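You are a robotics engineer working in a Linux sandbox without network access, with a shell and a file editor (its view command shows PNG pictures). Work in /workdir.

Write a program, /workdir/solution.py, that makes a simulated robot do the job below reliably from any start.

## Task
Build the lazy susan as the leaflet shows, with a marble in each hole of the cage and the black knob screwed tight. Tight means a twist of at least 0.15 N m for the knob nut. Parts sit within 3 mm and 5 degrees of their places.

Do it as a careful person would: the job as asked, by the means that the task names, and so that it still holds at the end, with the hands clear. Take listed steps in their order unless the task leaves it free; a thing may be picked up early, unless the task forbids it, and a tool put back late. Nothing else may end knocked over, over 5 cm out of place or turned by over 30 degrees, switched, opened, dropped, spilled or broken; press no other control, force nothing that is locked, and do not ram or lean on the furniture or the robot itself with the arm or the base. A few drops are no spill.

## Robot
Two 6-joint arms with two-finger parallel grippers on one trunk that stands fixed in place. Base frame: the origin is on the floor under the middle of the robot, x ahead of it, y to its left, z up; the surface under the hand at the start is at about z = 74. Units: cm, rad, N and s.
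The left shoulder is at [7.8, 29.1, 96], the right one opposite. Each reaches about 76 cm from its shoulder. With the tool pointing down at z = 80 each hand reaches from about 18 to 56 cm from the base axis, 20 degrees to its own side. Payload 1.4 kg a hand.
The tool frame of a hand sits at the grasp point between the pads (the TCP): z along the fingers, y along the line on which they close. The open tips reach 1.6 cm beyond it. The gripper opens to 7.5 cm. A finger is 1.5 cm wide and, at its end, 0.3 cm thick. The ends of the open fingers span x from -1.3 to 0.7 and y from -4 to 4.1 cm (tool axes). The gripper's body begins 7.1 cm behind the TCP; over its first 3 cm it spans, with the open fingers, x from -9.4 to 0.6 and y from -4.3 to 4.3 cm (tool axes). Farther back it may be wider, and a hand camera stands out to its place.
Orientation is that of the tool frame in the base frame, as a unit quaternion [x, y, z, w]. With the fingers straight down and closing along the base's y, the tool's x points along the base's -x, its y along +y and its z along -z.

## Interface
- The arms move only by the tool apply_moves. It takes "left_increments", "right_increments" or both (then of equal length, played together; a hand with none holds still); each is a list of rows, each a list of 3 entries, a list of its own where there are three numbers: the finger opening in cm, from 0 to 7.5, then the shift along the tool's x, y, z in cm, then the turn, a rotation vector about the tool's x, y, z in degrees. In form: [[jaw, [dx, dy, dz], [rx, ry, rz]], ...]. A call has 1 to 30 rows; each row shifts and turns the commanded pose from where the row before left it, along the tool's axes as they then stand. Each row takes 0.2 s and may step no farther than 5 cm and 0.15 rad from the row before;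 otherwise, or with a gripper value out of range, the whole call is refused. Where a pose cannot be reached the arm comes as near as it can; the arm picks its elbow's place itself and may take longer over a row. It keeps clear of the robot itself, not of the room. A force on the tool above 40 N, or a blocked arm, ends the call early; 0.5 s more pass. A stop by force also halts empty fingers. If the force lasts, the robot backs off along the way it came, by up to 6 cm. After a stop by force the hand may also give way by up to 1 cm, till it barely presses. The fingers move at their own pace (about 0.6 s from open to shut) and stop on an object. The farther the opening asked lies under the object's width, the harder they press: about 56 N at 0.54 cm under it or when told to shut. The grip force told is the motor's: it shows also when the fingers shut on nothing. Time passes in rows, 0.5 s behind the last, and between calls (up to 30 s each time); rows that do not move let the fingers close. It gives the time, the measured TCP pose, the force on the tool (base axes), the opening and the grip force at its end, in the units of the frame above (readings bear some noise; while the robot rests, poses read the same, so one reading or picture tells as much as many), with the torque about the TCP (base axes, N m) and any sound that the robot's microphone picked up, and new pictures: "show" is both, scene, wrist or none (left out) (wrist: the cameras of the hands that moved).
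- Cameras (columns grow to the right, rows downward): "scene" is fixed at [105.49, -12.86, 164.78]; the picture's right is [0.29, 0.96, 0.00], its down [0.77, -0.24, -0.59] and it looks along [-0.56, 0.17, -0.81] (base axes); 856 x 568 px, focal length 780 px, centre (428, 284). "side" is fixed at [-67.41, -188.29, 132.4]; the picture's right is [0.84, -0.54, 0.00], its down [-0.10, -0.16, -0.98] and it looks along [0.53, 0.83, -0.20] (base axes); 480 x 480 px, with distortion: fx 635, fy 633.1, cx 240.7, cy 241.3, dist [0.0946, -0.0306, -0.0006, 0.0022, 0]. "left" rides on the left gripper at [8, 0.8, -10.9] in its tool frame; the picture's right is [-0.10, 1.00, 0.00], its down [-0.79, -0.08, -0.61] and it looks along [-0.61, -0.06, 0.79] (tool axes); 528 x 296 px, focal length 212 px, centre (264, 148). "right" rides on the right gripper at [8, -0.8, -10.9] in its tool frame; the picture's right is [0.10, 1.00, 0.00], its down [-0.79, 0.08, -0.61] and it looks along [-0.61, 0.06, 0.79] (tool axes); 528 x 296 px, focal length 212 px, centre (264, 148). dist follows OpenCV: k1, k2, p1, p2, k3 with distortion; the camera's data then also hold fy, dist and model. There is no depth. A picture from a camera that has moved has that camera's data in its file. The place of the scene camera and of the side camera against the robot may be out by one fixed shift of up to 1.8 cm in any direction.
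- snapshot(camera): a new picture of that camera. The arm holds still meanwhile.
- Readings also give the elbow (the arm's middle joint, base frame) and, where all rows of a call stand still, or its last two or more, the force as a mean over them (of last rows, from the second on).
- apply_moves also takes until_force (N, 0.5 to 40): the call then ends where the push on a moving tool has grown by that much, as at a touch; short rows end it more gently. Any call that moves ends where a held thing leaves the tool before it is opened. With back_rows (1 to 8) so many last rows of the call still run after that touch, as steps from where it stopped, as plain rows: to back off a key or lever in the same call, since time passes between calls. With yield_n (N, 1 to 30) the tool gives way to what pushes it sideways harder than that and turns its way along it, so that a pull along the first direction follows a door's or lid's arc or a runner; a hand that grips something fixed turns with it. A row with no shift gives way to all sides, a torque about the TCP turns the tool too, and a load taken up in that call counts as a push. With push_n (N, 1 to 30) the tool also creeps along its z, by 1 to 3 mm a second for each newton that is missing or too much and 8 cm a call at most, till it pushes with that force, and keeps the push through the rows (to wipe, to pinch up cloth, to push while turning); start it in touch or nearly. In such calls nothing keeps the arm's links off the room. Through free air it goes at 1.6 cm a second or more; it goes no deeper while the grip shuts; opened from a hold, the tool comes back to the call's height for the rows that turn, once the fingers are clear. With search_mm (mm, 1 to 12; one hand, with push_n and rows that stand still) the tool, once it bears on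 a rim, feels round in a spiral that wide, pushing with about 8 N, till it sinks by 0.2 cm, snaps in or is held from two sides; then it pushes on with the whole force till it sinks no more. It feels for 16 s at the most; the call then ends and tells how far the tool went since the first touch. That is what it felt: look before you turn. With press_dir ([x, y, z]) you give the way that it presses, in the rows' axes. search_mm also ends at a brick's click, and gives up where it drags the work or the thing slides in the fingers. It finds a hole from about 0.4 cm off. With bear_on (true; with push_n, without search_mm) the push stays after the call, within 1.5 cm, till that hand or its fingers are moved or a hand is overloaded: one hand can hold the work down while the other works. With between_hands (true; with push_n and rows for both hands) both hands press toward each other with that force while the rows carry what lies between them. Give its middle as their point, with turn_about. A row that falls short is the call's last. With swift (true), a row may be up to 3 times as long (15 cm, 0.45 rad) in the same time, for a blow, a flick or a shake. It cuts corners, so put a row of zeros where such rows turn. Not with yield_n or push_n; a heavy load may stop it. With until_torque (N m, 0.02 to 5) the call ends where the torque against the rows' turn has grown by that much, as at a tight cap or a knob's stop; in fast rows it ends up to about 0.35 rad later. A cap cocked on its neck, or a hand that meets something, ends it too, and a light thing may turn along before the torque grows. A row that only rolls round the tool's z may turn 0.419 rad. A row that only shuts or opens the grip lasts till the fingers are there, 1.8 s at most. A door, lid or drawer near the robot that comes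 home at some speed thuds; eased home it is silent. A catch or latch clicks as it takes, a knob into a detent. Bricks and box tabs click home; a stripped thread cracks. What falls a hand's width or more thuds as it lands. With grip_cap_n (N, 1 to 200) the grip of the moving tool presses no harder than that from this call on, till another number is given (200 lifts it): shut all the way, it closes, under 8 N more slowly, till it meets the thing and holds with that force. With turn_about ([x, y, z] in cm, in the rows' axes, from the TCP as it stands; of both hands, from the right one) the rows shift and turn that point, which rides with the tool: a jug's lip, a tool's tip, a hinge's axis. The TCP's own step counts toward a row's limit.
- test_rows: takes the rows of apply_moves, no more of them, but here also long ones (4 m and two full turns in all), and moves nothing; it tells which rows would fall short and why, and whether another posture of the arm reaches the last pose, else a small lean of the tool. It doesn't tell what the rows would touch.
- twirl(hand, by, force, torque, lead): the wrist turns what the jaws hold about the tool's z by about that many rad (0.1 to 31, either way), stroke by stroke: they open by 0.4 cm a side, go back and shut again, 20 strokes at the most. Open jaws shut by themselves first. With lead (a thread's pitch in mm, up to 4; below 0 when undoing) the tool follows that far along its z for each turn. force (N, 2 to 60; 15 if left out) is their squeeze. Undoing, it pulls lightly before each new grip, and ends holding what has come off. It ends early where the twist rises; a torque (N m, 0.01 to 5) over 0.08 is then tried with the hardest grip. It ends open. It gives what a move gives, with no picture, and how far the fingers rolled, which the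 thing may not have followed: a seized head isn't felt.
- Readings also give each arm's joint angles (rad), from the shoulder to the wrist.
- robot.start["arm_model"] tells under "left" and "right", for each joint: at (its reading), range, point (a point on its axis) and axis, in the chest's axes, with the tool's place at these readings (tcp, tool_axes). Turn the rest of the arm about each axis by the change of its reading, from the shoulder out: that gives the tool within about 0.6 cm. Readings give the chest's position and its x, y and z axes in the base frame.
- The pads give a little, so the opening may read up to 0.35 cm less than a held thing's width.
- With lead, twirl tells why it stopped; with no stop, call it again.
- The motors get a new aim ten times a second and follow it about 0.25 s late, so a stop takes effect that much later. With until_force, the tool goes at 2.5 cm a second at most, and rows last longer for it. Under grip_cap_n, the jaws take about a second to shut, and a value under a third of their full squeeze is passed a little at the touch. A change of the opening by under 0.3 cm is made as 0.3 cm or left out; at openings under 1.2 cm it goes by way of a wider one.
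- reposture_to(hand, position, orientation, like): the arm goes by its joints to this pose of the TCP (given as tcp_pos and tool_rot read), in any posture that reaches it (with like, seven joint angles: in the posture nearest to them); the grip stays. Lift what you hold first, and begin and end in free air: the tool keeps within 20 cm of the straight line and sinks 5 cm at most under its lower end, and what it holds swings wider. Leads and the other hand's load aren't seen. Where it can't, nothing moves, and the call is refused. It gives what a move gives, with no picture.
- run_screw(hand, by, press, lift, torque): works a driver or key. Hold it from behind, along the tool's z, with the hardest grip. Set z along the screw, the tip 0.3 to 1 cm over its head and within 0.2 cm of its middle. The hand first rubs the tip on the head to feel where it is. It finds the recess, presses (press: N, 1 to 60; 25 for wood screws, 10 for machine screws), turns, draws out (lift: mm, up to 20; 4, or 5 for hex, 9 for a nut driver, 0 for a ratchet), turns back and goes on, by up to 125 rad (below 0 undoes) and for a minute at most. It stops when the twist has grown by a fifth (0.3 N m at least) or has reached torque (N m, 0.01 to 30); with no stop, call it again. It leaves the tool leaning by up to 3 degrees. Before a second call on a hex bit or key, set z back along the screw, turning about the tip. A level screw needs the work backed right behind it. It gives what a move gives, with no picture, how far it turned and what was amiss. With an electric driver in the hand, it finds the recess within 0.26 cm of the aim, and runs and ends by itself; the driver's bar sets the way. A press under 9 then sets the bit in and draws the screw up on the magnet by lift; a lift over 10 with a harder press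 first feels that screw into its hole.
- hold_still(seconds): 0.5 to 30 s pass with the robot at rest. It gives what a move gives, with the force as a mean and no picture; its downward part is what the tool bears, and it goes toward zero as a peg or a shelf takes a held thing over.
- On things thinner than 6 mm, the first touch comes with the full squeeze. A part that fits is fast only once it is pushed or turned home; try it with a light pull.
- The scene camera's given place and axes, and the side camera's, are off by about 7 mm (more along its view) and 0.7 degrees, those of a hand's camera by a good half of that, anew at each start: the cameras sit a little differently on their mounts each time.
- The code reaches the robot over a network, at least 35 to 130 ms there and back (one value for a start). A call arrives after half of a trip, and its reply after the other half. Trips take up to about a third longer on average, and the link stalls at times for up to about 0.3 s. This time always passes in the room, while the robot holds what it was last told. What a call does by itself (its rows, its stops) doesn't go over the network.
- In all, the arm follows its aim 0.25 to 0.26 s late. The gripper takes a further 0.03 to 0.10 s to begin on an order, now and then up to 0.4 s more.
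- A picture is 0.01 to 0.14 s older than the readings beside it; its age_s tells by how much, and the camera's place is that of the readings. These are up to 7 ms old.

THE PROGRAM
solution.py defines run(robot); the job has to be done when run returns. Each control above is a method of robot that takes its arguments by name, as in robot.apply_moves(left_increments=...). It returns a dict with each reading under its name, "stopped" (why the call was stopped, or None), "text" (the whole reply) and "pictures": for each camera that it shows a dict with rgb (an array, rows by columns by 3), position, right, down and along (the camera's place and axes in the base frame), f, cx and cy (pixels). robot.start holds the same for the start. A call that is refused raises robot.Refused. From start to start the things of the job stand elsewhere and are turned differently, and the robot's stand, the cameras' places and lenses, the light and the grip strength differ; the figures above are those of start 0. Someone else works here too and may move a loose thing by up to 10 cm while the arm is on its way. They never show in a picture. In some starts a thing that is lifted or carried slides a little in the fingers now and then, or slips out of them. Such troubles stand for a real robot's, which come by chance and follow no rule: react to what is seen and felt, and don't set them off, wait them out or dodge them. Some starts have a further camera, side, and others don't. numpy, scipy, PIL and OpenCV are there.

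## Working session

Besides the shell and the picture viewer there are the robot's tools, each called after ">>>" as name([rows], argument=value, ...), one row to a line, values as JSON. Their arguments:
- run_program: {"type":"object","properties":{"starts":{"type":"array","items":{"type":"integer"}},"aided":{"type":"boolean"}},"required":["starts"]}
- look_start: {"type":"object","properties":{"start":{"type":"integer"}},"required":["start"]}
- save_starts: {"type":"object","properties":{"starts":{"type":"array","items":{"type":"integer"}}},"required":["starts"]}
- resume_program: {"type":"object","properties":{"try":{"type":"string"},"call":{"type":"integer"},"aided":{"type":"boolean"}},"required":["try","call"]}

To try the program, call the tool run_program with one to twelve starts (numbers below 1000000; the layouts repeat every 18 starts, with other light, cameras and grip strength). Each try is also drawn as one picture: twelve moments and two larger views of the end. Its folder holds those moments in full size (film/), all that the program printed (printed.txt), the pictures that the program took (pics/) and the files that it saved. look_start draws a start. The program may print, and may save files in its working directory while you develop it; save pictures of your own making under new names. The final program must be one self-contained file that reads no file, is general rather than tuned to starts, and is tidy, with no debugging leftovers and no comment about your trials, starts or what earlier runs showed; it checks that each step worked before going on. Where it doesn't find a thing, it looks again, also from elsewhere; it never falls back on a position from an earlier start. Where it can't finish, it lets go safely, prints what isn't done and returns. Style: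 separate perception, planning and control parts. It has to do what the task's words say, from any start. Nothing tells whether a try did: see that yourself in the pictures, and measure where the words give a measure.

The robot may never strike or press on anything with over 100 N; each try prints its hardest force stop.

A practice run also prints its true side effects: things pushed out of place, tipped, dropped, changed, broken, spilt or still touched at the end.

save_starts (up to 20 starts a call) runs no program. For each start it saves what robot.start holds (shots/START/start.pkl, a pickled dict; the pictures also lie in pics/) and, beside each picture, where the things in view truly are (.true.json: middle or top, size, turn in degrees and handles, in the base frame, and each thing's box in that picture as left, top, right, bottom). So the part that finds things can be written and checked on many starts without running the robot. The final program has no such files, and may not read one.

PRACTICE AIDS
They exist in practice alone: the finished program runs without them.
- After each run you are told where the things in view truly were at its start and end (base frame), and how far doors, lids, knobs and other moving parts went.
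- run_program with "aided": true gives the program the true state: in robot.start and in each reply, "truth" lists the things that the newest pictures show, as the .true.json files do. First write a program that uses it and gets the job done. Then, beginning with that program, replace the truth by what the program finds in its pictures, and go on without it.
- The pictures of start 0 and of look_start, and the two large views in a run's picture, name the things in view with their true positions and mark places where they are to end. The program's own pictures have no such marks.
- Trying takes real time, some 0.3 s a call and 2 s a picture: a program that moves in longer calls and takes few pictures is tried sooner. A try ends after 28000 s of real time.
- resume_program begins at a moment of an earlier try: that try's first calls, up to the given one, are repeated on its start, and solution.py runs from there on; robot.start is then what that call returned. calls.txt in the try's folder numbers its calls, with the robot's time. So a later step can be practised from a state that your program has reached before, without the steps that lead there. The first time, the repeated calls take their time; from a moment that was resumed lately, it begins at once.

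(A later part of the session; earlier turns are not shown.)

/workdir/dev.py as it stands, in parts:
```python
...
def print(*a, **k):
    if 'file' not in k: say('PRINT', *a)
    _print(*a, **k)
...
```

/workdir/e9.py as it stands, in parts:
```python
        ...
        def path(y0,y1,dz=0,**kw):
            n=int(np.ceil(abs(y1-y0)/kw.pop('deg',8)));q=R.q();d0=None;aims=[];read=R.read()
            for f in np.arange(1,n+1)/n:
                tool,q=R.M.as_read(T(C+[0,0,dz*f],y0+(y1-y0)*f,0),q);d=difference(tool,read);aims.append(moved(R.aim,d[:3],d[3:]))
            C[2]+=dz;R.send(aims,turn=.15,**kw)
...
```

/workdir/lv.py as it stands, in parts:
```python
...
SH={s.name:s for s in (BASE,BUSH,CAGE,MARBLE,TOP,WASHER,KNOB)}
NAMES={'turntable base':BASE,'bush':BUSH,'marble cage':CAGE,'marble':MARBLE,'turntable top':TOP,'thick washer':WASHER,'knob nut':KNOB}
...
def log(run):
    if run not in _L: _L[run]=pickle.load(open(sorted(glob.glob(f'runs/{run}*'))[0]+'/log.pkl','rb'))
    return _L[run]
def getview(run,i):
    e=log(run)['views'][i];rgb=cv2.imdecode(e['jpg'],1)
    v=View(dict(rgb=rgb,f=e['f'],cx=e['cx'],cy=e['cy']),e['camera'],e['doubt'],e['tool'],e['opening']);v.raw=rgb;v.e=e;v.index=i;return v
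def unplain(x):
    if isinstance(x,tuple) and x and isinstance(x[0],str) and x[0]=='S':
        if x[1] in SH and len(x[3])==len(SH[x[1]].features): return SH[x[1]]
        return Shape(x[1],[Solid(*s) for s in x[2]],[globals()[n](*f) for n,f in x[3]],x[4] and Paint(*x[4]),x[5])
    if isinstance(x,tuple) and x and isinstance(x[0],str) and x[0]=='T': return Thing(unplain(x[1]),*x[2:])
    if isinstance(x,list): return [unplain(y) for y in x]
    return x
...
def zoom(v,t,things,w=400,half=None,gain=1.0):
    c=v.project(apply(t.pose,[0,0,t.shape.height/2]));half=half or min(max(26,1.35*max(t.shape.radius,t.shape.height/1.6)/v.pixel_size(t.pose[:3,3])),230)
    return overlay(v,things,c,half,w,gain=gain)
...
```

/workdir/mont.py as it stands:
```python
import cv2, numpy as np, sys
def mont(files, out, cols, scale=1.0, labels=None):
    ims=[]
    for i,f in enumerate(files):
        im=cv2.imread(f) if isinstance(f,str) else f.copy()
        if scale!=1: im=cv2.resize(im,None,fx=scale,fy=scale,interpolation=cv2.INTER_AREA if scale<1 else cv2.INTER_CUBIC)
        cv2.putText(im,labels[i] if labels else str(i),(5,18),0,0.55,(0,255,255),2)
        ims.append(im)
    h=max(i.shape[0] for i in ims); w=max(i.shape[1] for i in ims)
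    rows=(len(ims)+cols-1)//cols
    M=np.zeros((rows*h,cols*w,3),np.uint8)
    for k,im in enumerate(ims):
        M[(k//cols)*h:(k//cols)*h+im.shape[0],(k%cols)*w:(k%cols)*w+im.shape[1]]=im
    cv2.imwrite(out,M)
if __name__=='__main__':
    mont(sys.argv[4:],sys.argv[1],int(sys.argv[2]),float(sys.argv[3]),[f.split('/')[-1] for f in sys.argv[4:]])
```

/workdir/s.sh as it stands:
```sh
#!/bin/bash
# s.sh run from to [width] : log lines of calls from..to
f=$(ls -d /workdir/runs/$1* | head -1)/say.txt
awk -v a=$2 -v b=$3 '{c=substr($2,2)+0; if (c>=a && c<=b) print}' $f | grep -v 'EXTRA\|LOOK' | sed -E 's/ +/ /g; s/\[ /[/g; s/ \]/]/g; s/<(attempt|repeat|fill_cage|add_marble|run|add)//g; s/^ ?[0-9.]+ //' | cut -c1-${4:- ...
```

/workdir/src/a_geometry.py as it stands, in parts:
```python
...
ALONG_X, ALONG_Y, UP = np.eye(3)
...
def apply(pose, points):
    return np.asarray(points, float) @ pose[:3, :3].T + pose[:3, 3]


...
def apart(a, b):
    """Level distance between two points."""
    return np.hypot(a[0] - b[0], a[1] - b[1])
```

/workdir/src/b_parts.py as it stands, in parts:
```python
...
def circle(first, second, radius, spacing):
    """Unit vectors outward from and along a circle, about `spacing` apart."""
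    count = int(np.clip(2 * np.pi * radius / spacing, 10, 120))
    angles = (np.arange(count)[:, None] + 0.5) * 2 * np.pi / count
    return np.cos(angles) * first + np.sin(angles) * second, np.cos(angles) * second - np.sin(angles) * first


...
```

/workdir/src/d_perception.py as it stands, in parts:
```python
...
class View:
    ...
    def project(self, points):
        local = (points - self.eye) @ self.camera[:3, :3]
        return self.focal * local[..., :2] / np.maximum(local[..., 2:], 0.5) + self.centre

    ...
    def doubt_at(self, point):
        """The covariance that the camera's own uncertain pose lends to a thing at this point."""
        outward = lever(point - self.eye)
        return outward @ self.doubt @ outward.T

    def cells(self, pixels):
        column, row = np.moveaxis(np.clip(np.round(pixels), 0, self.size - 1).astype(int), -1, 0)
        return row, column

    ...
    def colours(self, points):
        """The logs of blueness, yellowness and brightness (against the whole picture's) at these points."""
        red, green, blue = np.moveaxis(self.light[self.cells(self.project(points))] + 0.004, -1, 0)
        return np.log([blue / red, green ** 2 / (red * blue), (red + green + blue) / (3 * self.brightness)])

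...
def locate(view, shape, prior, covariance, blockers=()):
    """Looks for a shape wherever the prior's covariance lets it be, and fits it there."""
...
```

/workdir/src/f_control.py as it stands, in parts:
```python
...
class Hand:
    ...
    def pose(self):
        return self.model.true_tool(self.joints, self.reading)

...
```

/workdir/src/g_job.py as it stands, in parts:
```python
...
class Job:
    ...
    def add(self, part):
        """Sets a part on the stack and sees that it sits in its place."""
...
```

```bash
cd /workdir; for s in 4 5 6 7 8 9 10; do echo "== $s"; grep 'FIT.*washer' runs/021_start$s/say.txt | sed -E 's/ +/ /g; s/\[ /[/g; s/ \]/]/g' | cut -d' ' -f3- | cut -c1-150 | head -9; done
```

```text
== 4
c103 FIT 39 scan washer [59.49 -42.34 74.57] sup 1.00 sd [0.33 0.06 0.25] err [1.49 -0.34 0.02] tilt 0/0.0 0.2s
c105 FIT 40 scan washer [59.73 -42.14 74.4] sup 0.96 sd [0.26 0.03 0.3] err [1.73 -0.14 -0.15] tilt 0/0.1 0.2s
c107 FIT 41 scan washer [59.8 -42.34 74.39] sup 1.00 sd [0.2 0.18 0.23] err [1.8 -0.34 -0.16] tilt 0/0.2 0.1s
c109 FIT 42 scan washer [59.86 -42.14 74.43] sup 1.00 sd [0.29 0.14 0.22] err [1.86 -0.14 -0.12] tilt 0/0.1 0.1s
c447 FIT 93 find_again washer NONE
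c461 FIT 98 scan washer [59.58 -42.3 74.47] sup 1.00 sd [0.33 0.07 0.25] err [1.58 -0.3 -0.08] tilt 0/0.0 0.2s
c463 FIT 99 scan washer [59.71 -42.14 74.46] sup 0.96 sd [0.26 0.03 0.3] err [1.71 -0.14 -0.09] tilt 0/0.1 0.2s
c465 FIT 100 scan washer [59.76 -42.31 74.45] sup 1.00 sd [0.2 0.18 0.23] err [1.76 -0.31 -0.1] tilt 0/0.2 0.2s
c467 FIT 101 scan washer [59.67 -42.11 74.52] sup 1.00 sd [0.29 0.13 0.22] err [1.67 -0.11 -0.03] tilt 0/0.1 0.2s
== 5
c106 FIT 40 scan washer [58.06 -47.79 74.48] sup 1.00 sd [0.31 0.09 0.24] err [0.06 -0.79 -0.07] tilt 0/0.0 0.2s
c108 FIT 41 scan washer [51.71 -63.7 74.69] sup 0.64 sd [0.18 0.25 0.33] err [-6.29 -16.7 0.14] tilt 0/0.0 0.2s
c108 FIT 41 scan washer [53.32 -67.77 74.55] sup 0.59 sd [0.19 0.26 0.3] err [-4.68 -20.77 0.] tilt 0/0.1 0.2s
c428 FIT 87 find_again washer NONE
c442 FIT 92 scan washer [57.79 -47.65 74.55] sup 1.00 sd [0.31 0.09 0.24] err [-0.21 -0.65 0.] tilt 0/0.1 0.2s
c442 FIT 92 scan washer [52.79 -59.65 74.67] sup 0.59 sd [0.28 0.18 0.25] err [-5.22 -12.65 0.12] tilt 0/0.1 0.2s
c444 FIT 93 scan washer [51.74 -63.58 74.66] sup 0.72 sd [0.18 0.25 0.34] err [-6.26 -16.58 0.11] tilt 0/0.0 0.2s
c451 FIT 96 find_again washer NONE
c453 FIT 97 find_again washer NONE
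== 6
c106 FIT 39 scan washer [61.06 -56.84 74.55] sup 0.59 sd [0.32 0.16 0.23] err [3.06 -19.84 -0.] tilt 0/0.1 0.2s
c106 FIT 39 scan washer [50.02 -58.94 74.2] sup 0.59 sd [0.26 0.19 0.27] err [-7.98 -21.94 -0.35] tilt 0/0.2 0.2s
c106 FIT 39 scan washer [55.93 -57.76 74.66] sup 0.58 sd [0.3 0.17 0.25] err [-2.07 -20.76 0.11] tilt 0/0.1 0.2s
c106 FIT 39 scan washer [47.67 -62.18 74.64] sup 0.55 sd [0.26 0.22 0.27] err [-10.33 -25.18 0.09] tilt 0/0.1 0.2s
c108 FIT 40 scan washer [57.93 -37.25 74.35] sup 1.00 sd [0.25 0.05 0.31] err [-0.07 -0.25 -0.2] tilt 0/0.1 0.2s
c108 FIT 40 scan washer [53.46 -50.62 74.94] sup 0.70 sd [0.22 0.11 0.33] err [-4.54 -13.62 0.39] tilt 0/0.1 0.2s
c108 FIT 40 scan washer [47.95 -58.17 74.63] sup 0.59 sd [0.16 0.19 0.34] err [-10.05 -21.17 0.08] tilt 0/0.1 0.2s
c108 FIT 40 scan washer [54.27 -57.07 74.66] sup 0.57 sd [0.23 0.17 0.32] err [-3.73 -20.07 0.11] tilt 0/0.2 0.2s
c110 FIT 41 scan washer [57.94 -37.38 74.37] sup 1.00 sd [0.2 0.16 0.25] err [-0.06 -0.38 -0.18] tilt 0/0.1 0.1s
== 7
c108 FIT 39 scan washer [43.53 -56.36 74.49] sup 0.61 sd [0.24 0.18 0.29] err [-14.47 -24.36 -0.06] tilt 0/0.1 0.2s
c108 FIT 39 scan washer [53.84 -43.74 74.6] sup 0.56 sd [0.32 0.07 0.28] err [-4.16 -11.75 0.05] tilt 0/0.1 0.2s
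c110 FIT 40 scan washer [58.72 -31.95 74.47] sup 1.00 sd [0.24 0.1 0.29] err [0.72 0.05 -0.08] tilt 0/0.1 0.2s
c112 FIT 41 scan washer [58.44 -32.11 74.57] sup 1.00 sd [0.22 0.13 0.27] err [0.44 -0.11 0.02] tilt 0/0.1 0.1s
c114 FIT 42 scan washer [58.68 -31.92 74.44] sup 1.00 sd [0.31 0.07 0.24] err [0.68 0.08 -0.11] tilt 0/0.1 0.2s
c114 FIT 42 scan washer [55.04 -46.08 73.11] sup 0.56 sd [0.28 0.17 0.25] err [-2.95 -14.08 -1.44] tilt 0/0.2 0.2s
c441 FIT 88 find_again washer [58.48 -31.97 74.55] sup 1.00 sd [0.12 0.01 0.16] err [0.48 0.03 0.] tilt 0/0.0 0.0s
c444 FIT 89 recognise washer [58.38 -31.91 74.61] sup 0.98 sd [0.08 0.03 0.09] err [0.38 0.09 0.06] tilt 0/0.3 0.0s
c454 FIT 90 measure_load washer [31.04 -0.03 85.89] sup 0.96 sd [0.04 0.05 0.05] err [0.23 -0.33 0.04] tilt 1/0.8 moved [-0.03 0.01 0.02] [0.1 -0.07 -
== 8
c107 FIT 39 scan washer [43.11 -59.77 74.47] sup 0.70 sd [0.26 0.21 0.31] err [-14.89 -22.77 -0.08] tilt 0/0.0 0.2s
c107 FIT 39 scan washer [52.84 -49.74 74.51] sup 0.66 sd [0.3 0.11 0.27] err [-5.16 -12.74 -0.04] tilt 0/0.1 0.2s
c107 FIT 39 scan washer [61.07 -56.33 74.77] sup 0.57 sd [0.32 0.15 0.23] err [3.07 -19.33 0.22] tilt 0/0.2 0.2s
c109 FIT 40 scan washer [58.22 -36.85 74.3] sup 1.00 sd [0.25 0.06 0.31] err [0.23 0.15 -0.25] tilt 0/0.1 0.2s
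c109 FIT 40 scan washer [59. -55.7 74.53] sup 0.73 sd [0.25 0.14 0.31] err [1. -18.7 -0.02] tilt 0/0.0 0.2s
c111 FIT 41 scan washer [58.02 -36.82 74.47] sup 1.00 sd [0.2 0.16 0.25] err [0.03 0.17 -0.08] tilt 0/0.2 0.1s
c113 FIT 42 scan washer [58.29 -36.62 74.48] sup 0.97 sd [0.3 0.11 0.23] err [0.29 0.38 -0.07] tilt 0/0.2 0.1s
c436 FIT 88 find_again washer NONE
c438 FIT 89 find_again washer NONE
== 9
c103 FIT 39 scan washer [58.34 -40.96 74.57] sup 1.00 sd [0.33 0.06 0.25] err [0.35 1.04 0.02] tilt 0/0.0 0.2s
c103 FIT 39 scan washer [53.18 -53.68 74.64] sup 0.72 sd [0.29 0.14 0.26] err [-4.82 -11.68 0.09] tilt 0/0.1 0.2s
c103 FIT 39 scan washer [56.95 -61.93 74.51] sup 0.59 sd [0.29 0.19 0.23] err [-1.05 -19.93 -0.04] tilt 0/0.1 0.2s
c105 FIT 40 scan washer [58.46 -40.71 74.45] sup 1.00 sd [0.26 0.03 0.31] err [0.46 1.29 -0.1] tilt 0/0.0 0.2s
c105 FIT 40 scan washer [60.62 -59.69 74.32] sup 0.68 sd [0.26 0.17 0.29] err [2.62 -17.69 -0.23] tilt 0/0.1 0.2s
c105 FIT 40 scan washer [49.59 -62.27 73.86] sup 0.65 sd [0.16 0.2 0.31] err [-8.41 -20.27 -0.69] tilt 0/0.1 0.2s
c105 FIT 40 scan washer [53.27 -53.1 74.75] sup 0.59 sd [0.23 0.13 0.33] err [-4.73 -11.1 0.2] tilt 0/0.1 0.2s
c107 FIT 41 scan washer [58.46 -41.07 74.38] sup 1.00 sd [0.19 0.17 0.22] err [0.46 0.93 -0.17] tilt 0/0.2 0.1s
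c109 FIT 42 scan washer [58.47 -40.73 74.54] sup 1.00 sd [0.28 0.13 0.22] err [0.47 1.27 -0.01] tilt 0/0.2 0.2s
== 10
c105 FIT 40 scan washer [58.15 -42.11 74.53] sup 1.00 sd [0.32 0.05 0.25] err [0.15 -0.11 -0.02] tilt 0/0.0 0.2s
c105 FIT 40 scan washer [53.04 -53.59 74.58] sup 0.69 sd [0.29 0.14 0.26] err [-4.96 -11.59 0.03] tilt 0/0.0 0.2s
c105 FIT 40 scan washer [59.09 -57.59 74.68] sup 0.62 sd [0.31 0.16 0.23] err [1.08 -15.59 0.13] tilt 0/0.1 0.2s
c105 FIT 40 scan washer [56.31 -62.9 74.62] sup 0.61 sd [0.29 0.19 0.23] err [-1.69 -20.9 0.07] tilt 0/0.1 0.2s
c107 FIT 41 scan washer [58.12 -41.81 74.44] sup 1.00 sd [0.25 0.03 0.31] err [0.12 0.18 -0.11] tilt 0/0.1 0.2s
c109 FIT 42 scan washer [58.09 -42.19 74.42] sup 1.00 sd [0.19 0.19 0.24] err [0.09 -0.19 -0.13] tilt 0/0.2 0.1s
c111 FIT 43 scan washer [58.09 -41.85 74.5] sup 1.00 sd [0.28 0.14 0.22] err [0.09 0.15 -0.05] tilt 0/0.1 0.1s
c439 FIT 87 find_again washer NONE
c453 FIT 92 scan washer [58.21 -42.1 74.53] sup 1.00 sd [0.33 0.07 0.25] err [0.21 -0.1 -0.02] tilt 0/0.0 0.2s
```

```bash
cd /workdir && cat lv.py rf.py; grep 'END' runs/021_start*/say.txt
```

```text
import pickle,glob,time,json,sys
exec(''.join(open(f).read() for f in sorted(glob.glob('src/*.py'))))
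from mont import mont
np.set_printoptions(precision=2,suppress=True,linewidth=200)
SH={s.name:s for s in (BASE,BUSH,CAGE,MARBLE,TOP,WASHER,KNOB)}
NAMES={'turntable base':BASE,'bush':BUSH,'marble cage':CAGE,'marble':MARBLE,'turntable top':TOP,'thick washer':WASHER,'knob nut':KNOB}
_L={}
def log(run):
    if run not in _L: _L[run]=pickle.load(open(sorted(glob.glob(f'runs/{run}*'))[0]+'/log.pkl','rb'))
    return _L[run]
def getview(run,i):
    e=log(run)['views'][i];rgb=cv2.imdecode(e['jpg'],1)
    v=View(dict(rgb=rgb,f=e['f'],cx=e['cx'],cy=e['cy']),e['camera'],e['doubt'],e['tool'],e['opening']);v.raw=rgb;v.e=e;v.index=i;return v
def unplain(x):
    if isinstance(x,tuple) and x and isinstance(x[0],str) and x[0]=='S':
        if x[1] in SH and len(x[3])==len(SH[x[1]].features): return SH[x[1]]
        return Shape(x[1],[Solid(*s) for s in x[2]],[globals()[n](*f) for n,f in x[3]],x[4] and Paint(*x[4]),x[5])
    if isinstance(x,tuple) and x and isinstance(x[0],str) and x[0]=='T': return Thing(unplain(x[1]),*x[2:])
    if isinstance(x,list): return [unplain(y) for y in x]
    return x
def fits(run,i): return [(n,unplain(a),{q:unplain(x) for q,x in k.items()},unplain(r)) for j,n,a,k,r in log(run)['fits'] if j==i]
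def truepose(t): return upright(np.array(t['centre'])-[0,0,t['size'][2]/2],t['yaw']*DEG)
def overlay(v,things,c=None,half=None,w=528,h=None,gain=1.0):
    if c is None: z=w/528;h=int(296*z);A=np.array([[z,0,0.],[0,z,0]])
    else: z=w/2/half;h=h or int(w*.8);A=np.array([[z,0,w/2-z*c[0]],[0,z,h/2-z*c[1]]])
    im=cv2.warpAffine(np.uint8(255*(v.raw[:,:,::-1]/255.)**gain),A,(w,h),flags=cv2.INTER_CUBIC)
    for t in things:
        o,px,n=v.edges(t.shape,t.pose,2.5,());k=v.shows(o.points,t.shape.silhouette);o,px,n=subset(o,k),px[k],n[k]
        if len(px):
            off,con=v.find_edges(px,n,o.tones,1.5)
            for p,f,k in zip(px,off,con): cv2.circle(im,tuple(np.int32(np.round(A@np.r_[p,1]))),1 if z>1.5 else 0,(0,255,0) if abs(f)<.8 and k>.05 else (0,0,255),-1)
    return im
def results(run,i):
    v=getview(run,i);out=[]
    for n,a,k,r in fits(run,i):
        for x in (r if isinstance(r,list) else [r] if r else []):
            out.append(x._replace(pose=v.tool@x.pose) if n=='measure_load' else x)
    return v,out
def zoom(v,t,things,w=400,half=None,gain=1.0):
    c=v.project(apply(t.pose,[0,0,t.shape.height/2]));half=half or min(max(26,1.35*max(t.shape.radius,t.shape.height/1.6)/v.pixel_size(t.pose[:3,3])),230)
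    return overlay(v,things,c,half,w,gain=gain)
if __name__=='__main__':
    # lv.py run mode cols idx...   mode: f full, z zoom on last fit, r raw zoom
    run,mode,cols=sys.argv[1:4];ims=[];labs=[]
    for s in sys.argv[4:]:
        r,i=s.split(':') if ':' in s else (run,s)
        v,ts=results(r,int(i))
        ims.append(overlay(v,ts,w=int(mode[1:] or 528)) if mode[0]=='f' or not ts else zoom(v,ts[-1],ts if mode[0]=='z' else [],int(mode[1:] or 400)));labs.append(s+' '+v.e['tag'][:24])
    H=max(i.shape[0] for i in ims);W=max(i.shape[1] for i in ims)
    ims=[cv2.copyMakeBorder(i,0,H-i.shape[0],0,W-i.shape[1],0) for i in ims]
    mont(ims,'v/lv.png',int(cols),1,labs)
"""re-run logged fits of one shape with the current code: rf.py runs shape"""
from lv import *
import os
def refit(run,name,tags=None):
    L=log(run);out=[]
    for j,n,a,k,r in L['fits']:
        if n=='scan' or a[0][1][1]!=name or (tags and L['views'][j]['tag'].split('<')[0] not in tags): continue
        a=unplain(a);k={q:unplain(x) for q,x in k.items() if x is not None};v=getview(run,j);a[0]=a[0]._replace(shape=SH.get(name,a[0].shape))
        if n=='find_again': n='recognise';a=a[:1]+a[2:3];k={}
        r2=globals()[n](v,*a,**k);f=lambda r:r and (r._replace(pose=v.tool@r.pose) if n=='measure_load' else r)
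        out.append((j,n,v,f(unplain(r)),f(r2)))
    return out
def dz(v,t):
    if not t: return np.nan
    nm={s.name:k for k,s in NAMES.items()}[t.shape.name];ts=[x for x in v.e['truth'] if x['name']==nm]
    if not ts: return np.nan
    c=apply(t.pose,[0,0,t.shape.height/2]);x=min(ts,key=lambda x:np.linalg.norm(c-x['centre']));return c[2]-x['centre'][2]
if __name__=='__main__':
    for d in sorted(glob.glob(f'runs/{sys.argv[1]}*')):
        run=os.path.basename(d)
        print(run,' | '.join('%d%s %.2f,%.2f>%.2f,%.2f'%(j,n[0],dz(v,a),a.support if a else 0,dz(v,b),b.support if b else 0) for j,n,v,a,b in refit(run,sys.argv[2],sys.argv[3:]) if a or b))
runs/021_start10/say.txt: 849.0 c505 END real 1046 cpu 64 views 115
runs/021_start11/say.txt:1234.2 c741 END real 1420 cpu 58 views 118
runs/021_start4/say.txt: 892.7 c500 END real 1007 cpu 61 views 115
runs/021_start5/say.txt: 838.5 c487 END real 1023 cpu 64 views 112
runs/021_start6/say.txt:1184.9 c659 END real 1447 cpu 89 views 166
runs/021_start7/say.txt: 911.5 c558 END real 1133 cpu 63 views 122
runs/021_start8/say.txt: 834.2 c507 END real 999 cpu 63 views 119
runs/021_start9/say.txt:1187.3 c695 END real 1523 cpu 112 views 179
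```

```bash
cd /workdir && ./s.sh 021_start4 440 452 200; python lv.py 021_start4 f528 2 93 021_start8:88 021_start10:87 021_start7:88
```

```text
c440 . l open<release<press_home n 3 p [30.91 0.32 81.47] yt -50 6 lag [-0.06 0.06 0.17] F [-0.6 -0.5 0.1] Tz -0.02 w 6.5 
c441 . l move<release<press_home n 4 p [30.94 0.32 83.42] yt -50 6 lag [-0.03 0.06 -0.37] F [-1. -0.3 -3.2] Tz 0.01 w 6.5 
c442 . l travel n 6 p [28.83 2.61 89.03] yt -50 8 lag [-0.05 0.09 -0.15] F [4.9 -4.4 0.] Tz -0.03 w 6.5 
c443 . l look<look n 1 p [28.79 2.65 89.03] yt -50 8 lag [-0.09 0.13 -0.15] F [5.4 -4.8 -0.3] Tz -0.01 w 6.5 
c443 FIT 92 recognise top [30.86 0.04 78.22] sup 0.83 sd [0.01 0.01 0.02] err [1.35 0.04 -0.09] tilt 0/0.2 0.0s
c443 FIT 92 recognise top [30.86 0.04 78.23] sup 0.83 sd [0.01 0.01 0.02] err [1.35 0.04 -0.08] tilt 0/0.2 0.0s
c443 FIT 92 recognise top NONE
c443 FIT 92 recognise top NONE
c443 FIT 92 recognise top NONE
c443 FIT 92 recognise top NONE
c444 . l travel<rest<work_with n 14 p [27.05 33.09 97.11] yt -61 22 lag [-0.03 0.17 -0.05] F [-0.2 -1. -1.6] Tz 0.04 w 6.5 
c445 . r open<inspect<fetch n 3 p [26.97 -32.71 97.07] yt 62 22 lag [0.94 0.65 0.14] F [0. 0.3 -0.7] Tz -0.03 w 5.1 
c446 . r travel<inspect<fetch n 14 p [55.71 -41.52 85.58] yt -12 20 lag [0.8 0.64 0.51] F [-0.2 0.2 2.9] Tz 0.07 w 5.1 
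c447 . r look<look<inspect n 1 p [55.73 -41.53 85.57] yt -12 20 lag [0.82 0.63 0.5] F [0.2 -0.3 1.9] Tz 0.1 w 5.1 
c447 FIT 93 find_again washer NONE
c448 . r travel<rest<work_with n 14 p [27.24 -33.09 96.84] yt 60 22 lag [1.07 0.49 0.3] F [1.8 0.2 0.5] Tz -0.02 w 5.1 
c449 . l open<survey<candidates n 3 p [27.07 33.14 97.13] yt -61 22 lag [-0.01 0.22 -0.03] F [1.6 -0.7 0.1] Tz 0.04 w 7.48 
c450 . l travel<survey<candidates n 8 p [26.26 19.02 94.92] yt -29 1 lag [-0.07 0.02 -0.11] F [-3.2 2.9 -2.2] Tz -0.02 w 7.48 
c451 . l look<look<survey n 1 p [26.25 19.02 94.92] yt -29 1 lag [-0.08 0.02 -0.11] F [-3.1 2.4 -2.] Tz -0.03 w 7.48 
c452 . l travel<survey<candidates n 9 p [42.3 15.25 95.14] yt -22 4 lag [0.05 -0.14 0.03] F [-8.1 3.1 -2.2] Tz -0.05 w 7.48 
```

View /workdir/v/lv.png

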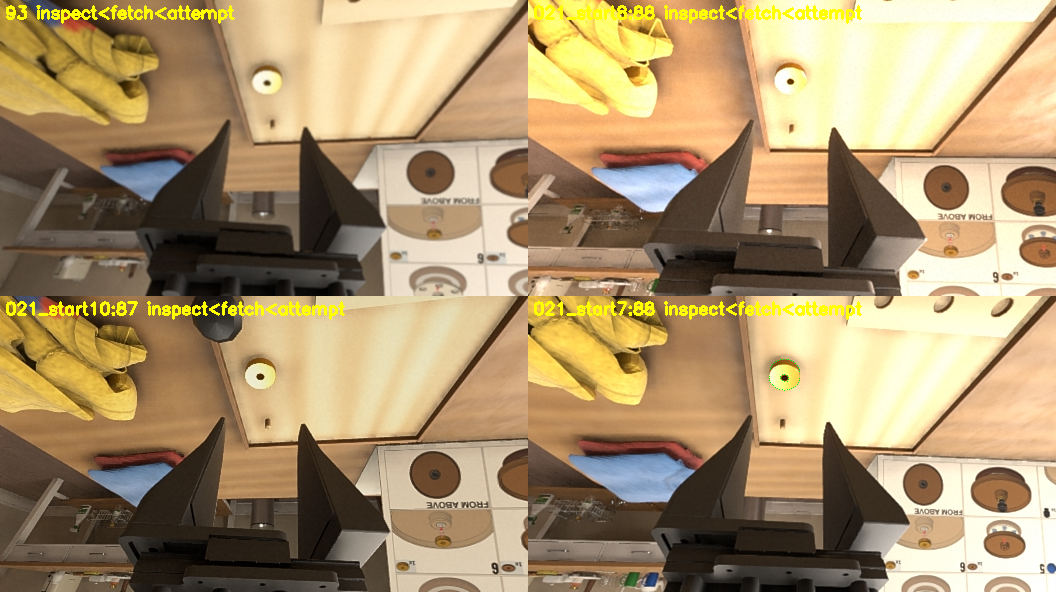

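```bash
cd /workdir && cat > w1.py <<'EOF'
from lv import *
import os
name=sys.argv[1];sh=SH[name];nm={s.name:k for k,s in NAMES.items()}[name];ims=[];labs=[]
for d in sorted(glob.glob('runs/021*')+glob.glob('runs/018*')):
    run=os.path.basename(d);L=log(run);out=[];seen=set()
    for j,n,a,k,r in L['fits']:
        if n=='scan' or a[0][1][1]!=name or j in seen or n=='measure_load': continue
        seen.add(j);v=getview(run,j);t=unplain(a)[0]
        ts=[x for x in v.e['truth'] if x['name']==nm]
        if not ts or min(apart(x['centre'],t.pose[:3,3]) for x in ts)>2.5: continue
        f=locate(v,sh,t.pose,t.covariance+v.doubt_at(t.pose[:3,3]))
        pts=apply(f.pose,sh.paint.radius*circle(ALONG_X,ALONG_Y,1,0.5)[0]+sh.paint.z*UP)
        c=np.median(v.colours(pts),1);li=np.median(v.light[v.cells(v.project(pts))],0)
        out.append('%d%s s%.2f y%.1f b%.1f %s%s'%(j,v.e['tag'][0],f.support,c[1],c[2],li.round(1),'' if r else '!'))
        if not r and len(ims)<18: ims.append(zoom(v,f,[f],200));labs.append(run[9:]+':%d'%j)
    print(run[4:],' | '.join(out[:6]))
mont(ims,'v/lv.png',6,1,labs)
EOF
python w1.py washer
```

```text
start0 86i s0.98 y1.0 b0.7 [1.  1.  0.4] | 87g s1.00 y1.4 b0.5 [1.  0.9 0.2] | 89a s0.95 y0.8 b1.2 [1.  1.  0.5]
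start1 88i s1.00 y1.4 b0.5 [0.8 0.6 0.1] | 89g s1.00 y1.7 b-0.2 [0.5 0.3 0. ] | 91a s0.76 y1.6 b1.0 [0.8 0.5 0.1]
start2 86i s0.95 y0.8 b0.6 [0.9 0.9 0.4] | 87g s1.00 y1.6 b0.2 [1.  0.6 0.1] | 89a s0.95 y1.0 b1.3 [1.  0.9 0.3]
start3 90i s0.98 y1.2 b0.5 [0.9 0.8 0.2] | 94i s1.00 y2.0 b-0.2 [0.7 0.3 0. ] | 95g s1.00 y1.7 b-1.1 [0.2 0.1 0. ] | 97a s0.88 y1.6 b0.3 [0.5 0.3 0. ]
start10 87i s1.00 y0.5 b0.9 [0.8 0.8 0.5]! | 96i s1.00 y0.3 b0.8 [1.  1.  0.8]! | 105i s1.00 y0.2 b0.7 [1.  1.  0.8]! | 107i s1.00 y0.3 b0.8 [1.  1.  0.7]! | 112i s1.00 y0.3 b0.8 [1.  1.  0.7]!
start11 
start4 93i s1.00 y0.3 b1.0 [1.  0.9 0.7]! | 102i s0.98 y0.2 b0.9 [1.  1.  0.8]! | 111i s0.99 y0.2 b1.1 [1.  0.9 0.7]! | 114i s0.99 y0.1 b0.9 [1.  1.  0.9]!
start5 87i s1.00 y0.2 b1.0 [0.7 0.7 0.7]! | 96i s0.98 y0.2 b0.9 [0.7 0.7 0.6]! | 106i s0.96 y0.2 b1.0 [0.6 0.7 0.6]! | 110i s0.98 y0.2 b1.0 [0.6 0.7 0.6]!
start6 86i s0.97 y0.4 b1.1 [0.9 0.9 0.7]! | 95i s0.97 y0.1 b1.0 [1.  1.  0.9]! | 105i s0.99 y0.4 b1.1 [0.9 1.  0.7]! | 107i s0.97 y0.2 b1.1 [1.  1.  0.9]! | 119i s1.00 y0.5 b1.1 [0.9 1.  0.7]! | 128i s0.97 y0.4 b1.1 [0.9 1.  0.7]!
start7 88i s1.00 y1.5 b0.4 [1.  1.  0.2] | 89g s0.98 y1.7 b-0.1 [0.9 0.5 0. ] | 91a s0.95 y0.7 b1.1 [1.  1.  0.5]! | 98a s0.95 y0.7 b1.0 [1.  1.  0.5]!
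start8 88i s0.94 y0.3 b0.4 [1.  1.  0.8]! | 99i s0.93 y0.2 b0.4 [1.  1.  0.8]! | 104i s0.92 y0.6 b0.4 [1.  1.  0.6]! | 109i s0.93 y0.0 b0.4 [1. 1. 1.]! | 112i s0.97 y0.7 b0.4 [1.  1.  0.5]! | 118i s0.90 y0.5 b0.4 [1.  1.  0.6]!
start9 86i s1.00 y0.5 b0.8 [0.9 0.8 0.5]! | 88i s0.98 y0.3 b0.8 [1.  1.  0.7]! | 97i s0.94 y0.2 b0.6 [1.  1.  0.8]! | 99i s0.96 y0.1 b0.6 [1.  1.  0.9]! | 108i s0.96 y0.3 b0.7 [1.  1.  0.8]! | 112i s0.98 y0.2 b0.7 [1.  1.  0.8]!
```

View /workdir/v/lv.png

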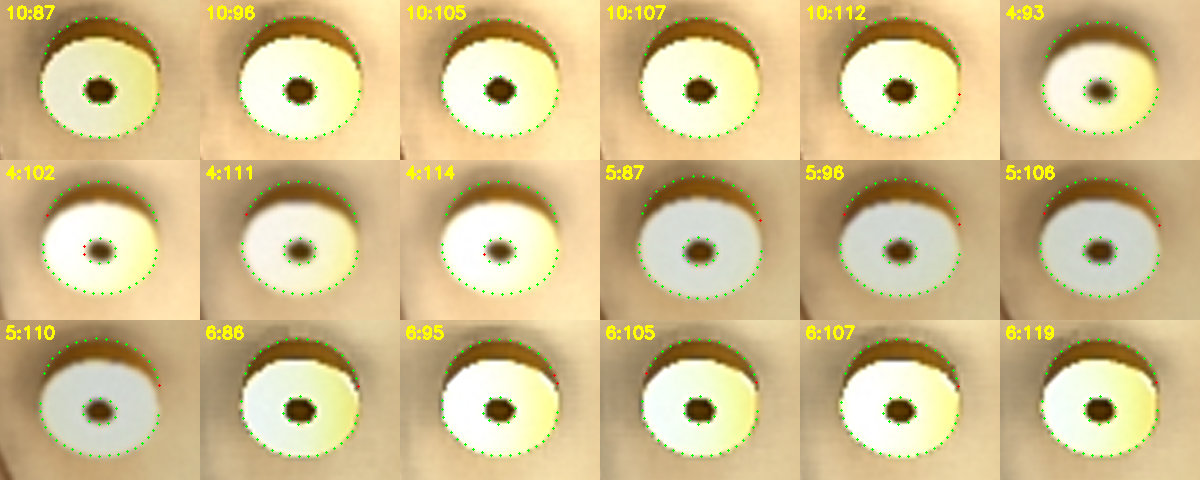

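```bash
cd /workdir && cat > st2.py <<'EOF'
"""support of true / false fits by shape and stage"""
from lv import *
import os,collections
S=collections.defaultdict(list)
for d in sorted(sum((glob.glob(f'runs/{p}*') for p in sys.argv[1:]),[])):
    run=os.path.basename(d);L=log(run)
    for j,n,a,k,r in L['fits']:
        e=L['views'][j];r=unplain(r)
        for x in (r if isinstance(r,list) else [r] if r else []):
            name=x.shape.name;nm={s.name:k for k,s in NAMES.items()}.get(name,'turntable base')
            P=e['tool']@x.pose if n=='measure_load' else x.pose
            ts=[t for t in e['truth'] if t['name']==nm]
            ok=bool(ts) and min(apart(t['centre'],P[:3,3]) for t in ts)<2.6
            S[name,e['tag'].split('<')[0][:9]+'/'+n[:4],ok].append((x.support,run[9:],j))
for k in sorted(S):
    s=sorted(S[k]);v=np.array([x[0] for x in s])
    print(k[0],k[1],'T' if k[2] else 'FALSE',len(v),'min %.2f p10 %.2f med %.2f max %.2f'%(v[0],np.percentile(v,10),np.median(v),v[-1]),' '.join('%s:%d'%x[1:] for x in (s[:2] if k[2] else s[-3:])))
EOF
python st2.py 021
```

```text
assembly go_over_s/find T 148 min 0.73 p10 0.83 med 0.90 max 1.00 5:80 6:79
assembly line_up/find T 15 min 0.68 p10 0.79 med 0.96 max 1.00 8:85 9:83
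assembly preview/find T 15 min 0.72 p10 0.81 med 0.97 max 1.00 9:80 8:82
base calibrate/find FALSE 2 min 0.93 p10 0.94 med 0.96 max 0.98 5:27 10:27
base calibrate/find T 208 min 0.59 p10 0.87 med 0.94 max 1.00 11:21 11:30
base calibrate/scan T 3 min 0.87 p10 0.89 med 0.97 max 0.98 11:19 9:7
base grasp/reco T 8 min 0.97 p10 0.97 med 0.99 max 1.00 6:16 9:16
base inspect/find T 8 min 0.98 p10 0.98 med 0.99 max 1.00 4:15 6:15
base survey/scan FALSE 10 min 0.83 p10 0.95 med 0.98 max 1.00 9:0 11:3 7:3
base survey/scan T 17 min 0.82 p10 0.93 med 0.97 max 1.00 4:3 4:2
bush attempt/reco T 26 min 0.64 p10 0.87 med 0.92 max 0.96 7:46 4:46
bush go_over_s/meas T 8 min 0.84 p10 0.85 med 0.96 max 0.99 4:45 5:46
bush grasp/reco T 8 min 0.81 p10 0.83 med 0.89 max 0.94 9:44 10:45
bush inspect/find T 8 min 0.89 p10 0.90 med 0.93 max 0.98 5:44 4:43
bush survey/scan FALSE 32 min 0.55 p10 0.56 med 0.60 max 0.78 9:41 11:41 4:42
bush survey/scan T 17 min 0.83 p10 0.86 med 0.94 max 0.98 4:41 9:41
cage attempt/reco T 45 min 0.56 p10 0.82 med 0.91 max 1.00 7:55 7:55
cage grasp/reco T 10 min 0.90 p10 0.92 med 0.95 max 0.96 9:50 6:50
cage inspect/find T 8 min 0.97 p10 0.98 med 0.99 max 1.00 6:49 11:49
cage line_up/meas T 8 min 0.81 p10 0.82 med 0.87 max 0.91 11:52 10:53
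cage survey/scan FALSE 1 min 0.72 p10 0.72 med 0.72 max 0.72 9:42
cage survey/scan T 29 min 0.88 p10 0.95 med 1.00 max 1.00 8:42 8:41
knob survey/scan FALSE 46 min 0.55 p10 0.56 med 0.62 max 0.91 11:38 10:41 7:42
knob survey/scan T 22 min 0.82 p10 0.87 med 0.97 max 1.00 9:42 4:40
marble go_over_s/meas T 56 min 0.49 p10 0.59 med 0.90 max 1.00 5:70 9:73
marble grasp/reco T 59 min 0.77 p10 0.87 med 1.00 max 1.00 9:76 11:60
marble inspect/find T 59 min 0.83 p10 0.88 med 1.00 max 1.00 11:59 4:67
marble survey/scan FALSE 18 min 0.57 p10 0.59 med 0.64 max 0.82 7:39 11:40 9:39
marble survey/scan T 178 min 0.58 p10 0.82 med 1.00 max 1.00 4:75 9:39
top attempt/reco T 14 min 0.79 p10 0.81 med 0.84 max 0.85 5:86 5:86
top grasp/reco T 7 min 0.84 p10 0.87 med 0.93 max 0.97 5:83 6:82
top inspect/find T 7 min 0.79 p10 0.85 med 0.91 max 0.95 5:82 8:83
top line_up/meas T 7 min 0.80 p10 0.83 med 0.89 max 0.92 8:86 6:84
top survey/scan T 39 min 0.77 p10 0.82 med 0.88 max 0.98 5:38 9:37
washer go_over_s/meas T 1 min 0.96 p10 0.96 med 0.96 max 0.96 7:90
washer grasp/reco FALSE 1 min 0.55 p10 0.55 med 0.55 max 0.55 6:135
washer grasp/reco T 1 min 0.98 p10 0.98 med 0.98 max 0.98 7:89
washer inspect/find FALSE 15 min 0.56 p10 0.56 med 0.59 max 0.76 6:134 8:116 7:118
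washer inspect/find T 19 min 1.00 p10 1.00 med 1.00 max 1.00 10:106 10:111
washer inspect/scan FALSE 26 min 0.55 p10 0.56 med 0.58 max 0.76 6:162 8:116 7:118
washer inspect/scan T 18 min 1.00 p10 1.00 med 1.00 max 1.00 10:106 10:111
washer survey/scan FALSE 127 min 0.55 p10 0.56 med 0.62 max 0.87 9:105 6:126 8:108
washer survey/scan T 80 min 0.71 p10 0.96 med 1.00 max 1.00 7:115 7:94
```

```bash
cd /workdir && grep -n 'move_base\|EXTRA' runs/021_start11/say.txt | sed -E 's/ +/ /g; s/\[ /[/g; s/ \]/]/g' | cut -d' ' -f3- | cut -c1-170 | grep -v calibrate | head -32; grep 'FIT.* base' runs/021_start11/say.txt | sed -E 's/ +/ /g; s/\[ /[/g; s/ \]/]/g' | cut -d' ' -f3- | cut -c1-130 | sed -n '11,32p'
```

```text
c6 LOOK 0 right survey<candidates<move_base
c8 LOOK 1 right survey<candidates<move_base
c10 LOOK 2 right survey<candidates<move_base
c12 LOOK 3 right survey<candidates<move_base
c29 . r travel<move_base<repeat n 10 p [31.15 -17.22 93.36] yt 28 13 lag [0.16 -0.2 -0.14] F [4.2 2.2 1.1] Tz -0.05 w 7.49 
c30 . r look<look<move_base n 1 p [31.15 -17.22 93.36] yt 28 13 lag [0.16 -0.2 -0.14] F [4.3 2.6 1.2] Tz -0.07 w 7.49 
c30 LOOK 12 right move_base<repeat<place_base
c31 . r travel<move_base<repeat n 10 p [33.53 3.79 93.61] yt 51 12 lag [-0.02 -0.03 0.1] F [-5.9 -7.4 -3.3] Tz -0.03 w 7.49 
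c32 . r look<look<move_base n 1 p [33.52 3.77 93.61] yt 51 12 lag [-0.03 -0.05 0.1] F [-5.8 -6.2 -2.8] Tz -0.08 w 7.49 
c32 LOOK 13 right move_base<repeat<place_base
c33 . r travel<move_base<repeat n 8 p [25.2 -8.29 93.24] yt 50 11 lag [-0.26 -0.17 -0.06] F [4. 4.7 0.5] Tz -0.03 w 7.49 
c34 . r look<look<move_base n 1 p [25.2 -8.28 93.24] yt 50 11 lag [-0.26 -0.16 -0.06] F [2.8 3.5 1.6] Tz -0.08 w 7.49 
c34 LOOK 14 right move_base<repeat<place_base
c37 LOOK 15 right inspect<fetch<move_base
c39 LOOK 16 right grasp<fetch<move_base
c46 . r move<fetch<move_base n 6 p [57.47 -8.7 81.29] yt 22 26 lag [-0.66 -0.14 -1.19] F [0.2 0.2 -9.5] Tz 0.04 w 0.74 
c47 . r travel<move_base<repeat n 15 p [30.19 1.21 83.5] yt 23 27 lag [-0.66 -0.53 -0.32] F [0.9 0.2 -1.4] Tz 0.07 w 0.74 
c48 . r advance<move_base<repeat n 3 p [30.3 1.49 82.85] yt 23 28 lag [-0.57 -0.52 -0.37] F [0.4 -0.2 -1.5] Tz 0.05 w 0.74 
c49 . r advance<move_base<repeat n 3 p [30.14 1.58 82.25] yt 23 28 lag [-0.67 -0.51 -0.37] F [0.2 -1.7 -2.3] Tz 0.07 w 0.74 
c50 . r advance<move_base<repeat n 3 p [30.16 1.62 81.59] yt 23 28 lag [-0.67 -0.51 -0.43] F [-0.7 -0.8 -1.8] Tz 0.06 w 0.74 
c51 . r advance<move_base<repeat n 3 p [30.15 1.64 81.08] yt 23 28 lag [-0.7 -0.5 -0.35] F [0.9 -0.4 -0.5] Tz 0.09 w 0.74 
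c52 . r advance<move_base<repeat n 3 p [30.13 1.61 80.49] yt 23 28 lag [-0.75 -0.52 -0.35] F [1. 0.8 -1.5] Tz 0.08 w 0.74 
c53 . r advance<move_base<repeat n 3 p [30.24 1.59 80.08] yt 23 28 lag [-0.66 -0.56 -0.16] F [-0.9 -2.2 8.1] Tz 0.02 w 0.74 
c54 . r ease<release<move_base n 2 p [30.25 1.62 80.1] yt 23 28 lag [-0.65 -0.53 -0.29] F [-4.4 -7.1 4.6] Tz 0.04 w 0.74 
c55 . r open<release<move_base n 3 p [30.63 2.11 80.26] yt 23 29 lag [-0.27 -0.04 -0.09] F [1. -1. 2.] Tz 0.06 w 4.02 
c56 . r move<release<move_base n 4 p [30.8 2.32 82.65] yt 23 30 lag [-0.1 0.17 -0.2] F [0.4 -0.8 -3.] Tz 0.07 w 4.02 
c85 EXTRA left hand out of reach, approached as far as the arm can: row 5 (row 5: the arm would meet the robot's body; short by 0.5 cm and 0.052 rad)
c314 EXTRA right hand out of reach, approached as far as the arm can: row 3 (row 3: the arm would meet the robot's body; short by 1.0 cm and 0.0 rad)
c349 EXTRA right hand out of reach, approached as far as the arm can: row 2 (row 2: the arm would meet the robot's body; short by 0.4 cm and 0.0 rad)
c382 EXTRA right hand out of reach, approached as far as the arm can: row 2 (row 2: the arm would meet the robot's body; short by 0.5 cm and 0.0 rad)
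c417 EXTRA right hand out of reach, approached as far as the arm can: row 2 (row 2: the arm would meet the robot's body; short by 0.8 cm and 0.0 rad)
c451 EXTRA right hand out of reach, approached as far as the arm can: row 2 (row 2: the arm would meet the robot's body; short by 0.7 cm and 0.0 rad)
c26 FIT 10 find_again base [57.96 -8.55 73.87] sup 0.98 sd [0.02 0.02 0.03] err [-0.74 -0.41 -0.14] tilt 0/0.5 0.0s
c28 FIT 11 find_again base [57.91 -8.27 74.1] sup 0.93 sd [0.03 0.01 0.04] err [-0.79 -0.18 0.1] tilt 0/0.1 0.0s
c37 FIT 15 find_again base [57.84 -8.48 74.14] sup 1.00 sd [0.02 0.01 0.03] err [-0.88 -0.39 0.14] tilt 0/0.3 0.0s
c39 FIT 16 recognise base [57.86 -8.5 74.17] sup 1.00 sd [0.01 0.01 0.02] err [-0.87 -0.41 0.17] tilt 0/0.3 0.0s
c59 FIT 17 find_again base [30.07 1.46 73.91] sup 0.92 sd [0.02 0.03 0.05] err [-1.02 -0.13 -0.09] tilt 0/0.2 0.1s
c61 FIT 18 find_again base [30.09 1.39 73.95] sup 0.95 sd [0.01 0.03 0.04] err [-1.02 -0.2 -0.05] tilt 0/0.2 0.0s
c63 FIT 19 scan base [24.01 2.14 74.01] sup 0.87 sd [0.01 0.02 0.03] err [-1. -0.07 0.01] tilt 0/0.1 0.3s
c63 FIT 19 find_again base [24.01 2.14 74.01] sup 0.87 sd [0.01 0.02 0.03] err [-1. -0.07 0.01] tilt 0/0.1 0.3s
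c65 FIT 20 find_again base [23.93 2.11 73.96] sup 0.78 sd [0.02 0.02 0.04] err [-1.06 -0.08 -0.04] tilt 0/0.1 0.0s
c67 FIT 21 find_again base [24.02 2.01 74.08] sup 0.59 sd [0.04 0.06 0.04] err [-0.97 -0.19 0.08] tilt 0/0.1 0.0s
c69 FIT 22 find_again base [23.89 2.13 73.92] sup 0.93 sd [0.01 0.03 0.04] err [-1.11 -0.08 -0.08] tilt 0/0.0 0.0s
c71 FIT 23 find_again base [24.08 2.04 73.85] sup 0.94 sd [0.01 0.03 0.03] err [-0.93 -0.14 -0.15] tilt 0/0.3 0.0s
c73 FIT 24 find_again base [23.72 2.18 74.1] sup 0.87 sd [0.02 0. 0.04] err [-1.25 -0.06 0.1] tilt 0/0.5 0.0s
c75 FIT 25 find_again base [23.77 2.07 74.08] sup 0.95 sd [0.01 0.01 0.04] err [-1.23 -0.15 0.08] tilt 0/0.3 0.0s
c78 FIT 26 find_again base [25.23 2.03 73.85] sup 0.84 sd [0.02 0.04 0.06] err [0.22 -0.26 -0.15] tilt 0/1.0 0.3s
c80 FIT 27 find_again base [25.1 1.63 74.19] sup 0.70 sd [0.03 0.01 0.05] err [0.14 -0.58 0.19] tilt 0/0.5 0.0s
c82 FIT 28 find_again base [25.43 1.59 73.67] sup 0.92 sd [0.01 0.03 0.03] err [0.43 -0.66 -0.34] tilt 0/0.6 0.0s
c84 FIT 29 find_again base [25.3 1.21 73.95] sup 0.94 sd [0.01 0.03 0.04] err [0.31 -0.98 -0.05] tilt 0/0.2 0.0s
c86 FIT 30 find_again base [25.68 0.86 74.07] sup 0.65 sd [0.04 0.05 0.04] err [0.7 -1.29 0.07] tilt 0/0.6 0.0s
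c88 FIT 31 find_again base [25.09 1.24 73.93] sup 0.77 sd [0.02 0.02 0.04] err [0.1 -0.97 -0.07] tilt 0/0.2 0.0s
c90 FIT 32 find_again base [25.13 1.18 74.06] sup 0.68 sd [0.03 0.03 0.04] err [0.16 -1. 0.06] tilt 0/0.4 0.0s
c92 FIT 33 find_again base [25.45 1.72 73.98] sup 0.96 sd [0.01 0.01 0.04] err [0.44 -0.49 -0.02] tilt 0/0.1 0.0s
```

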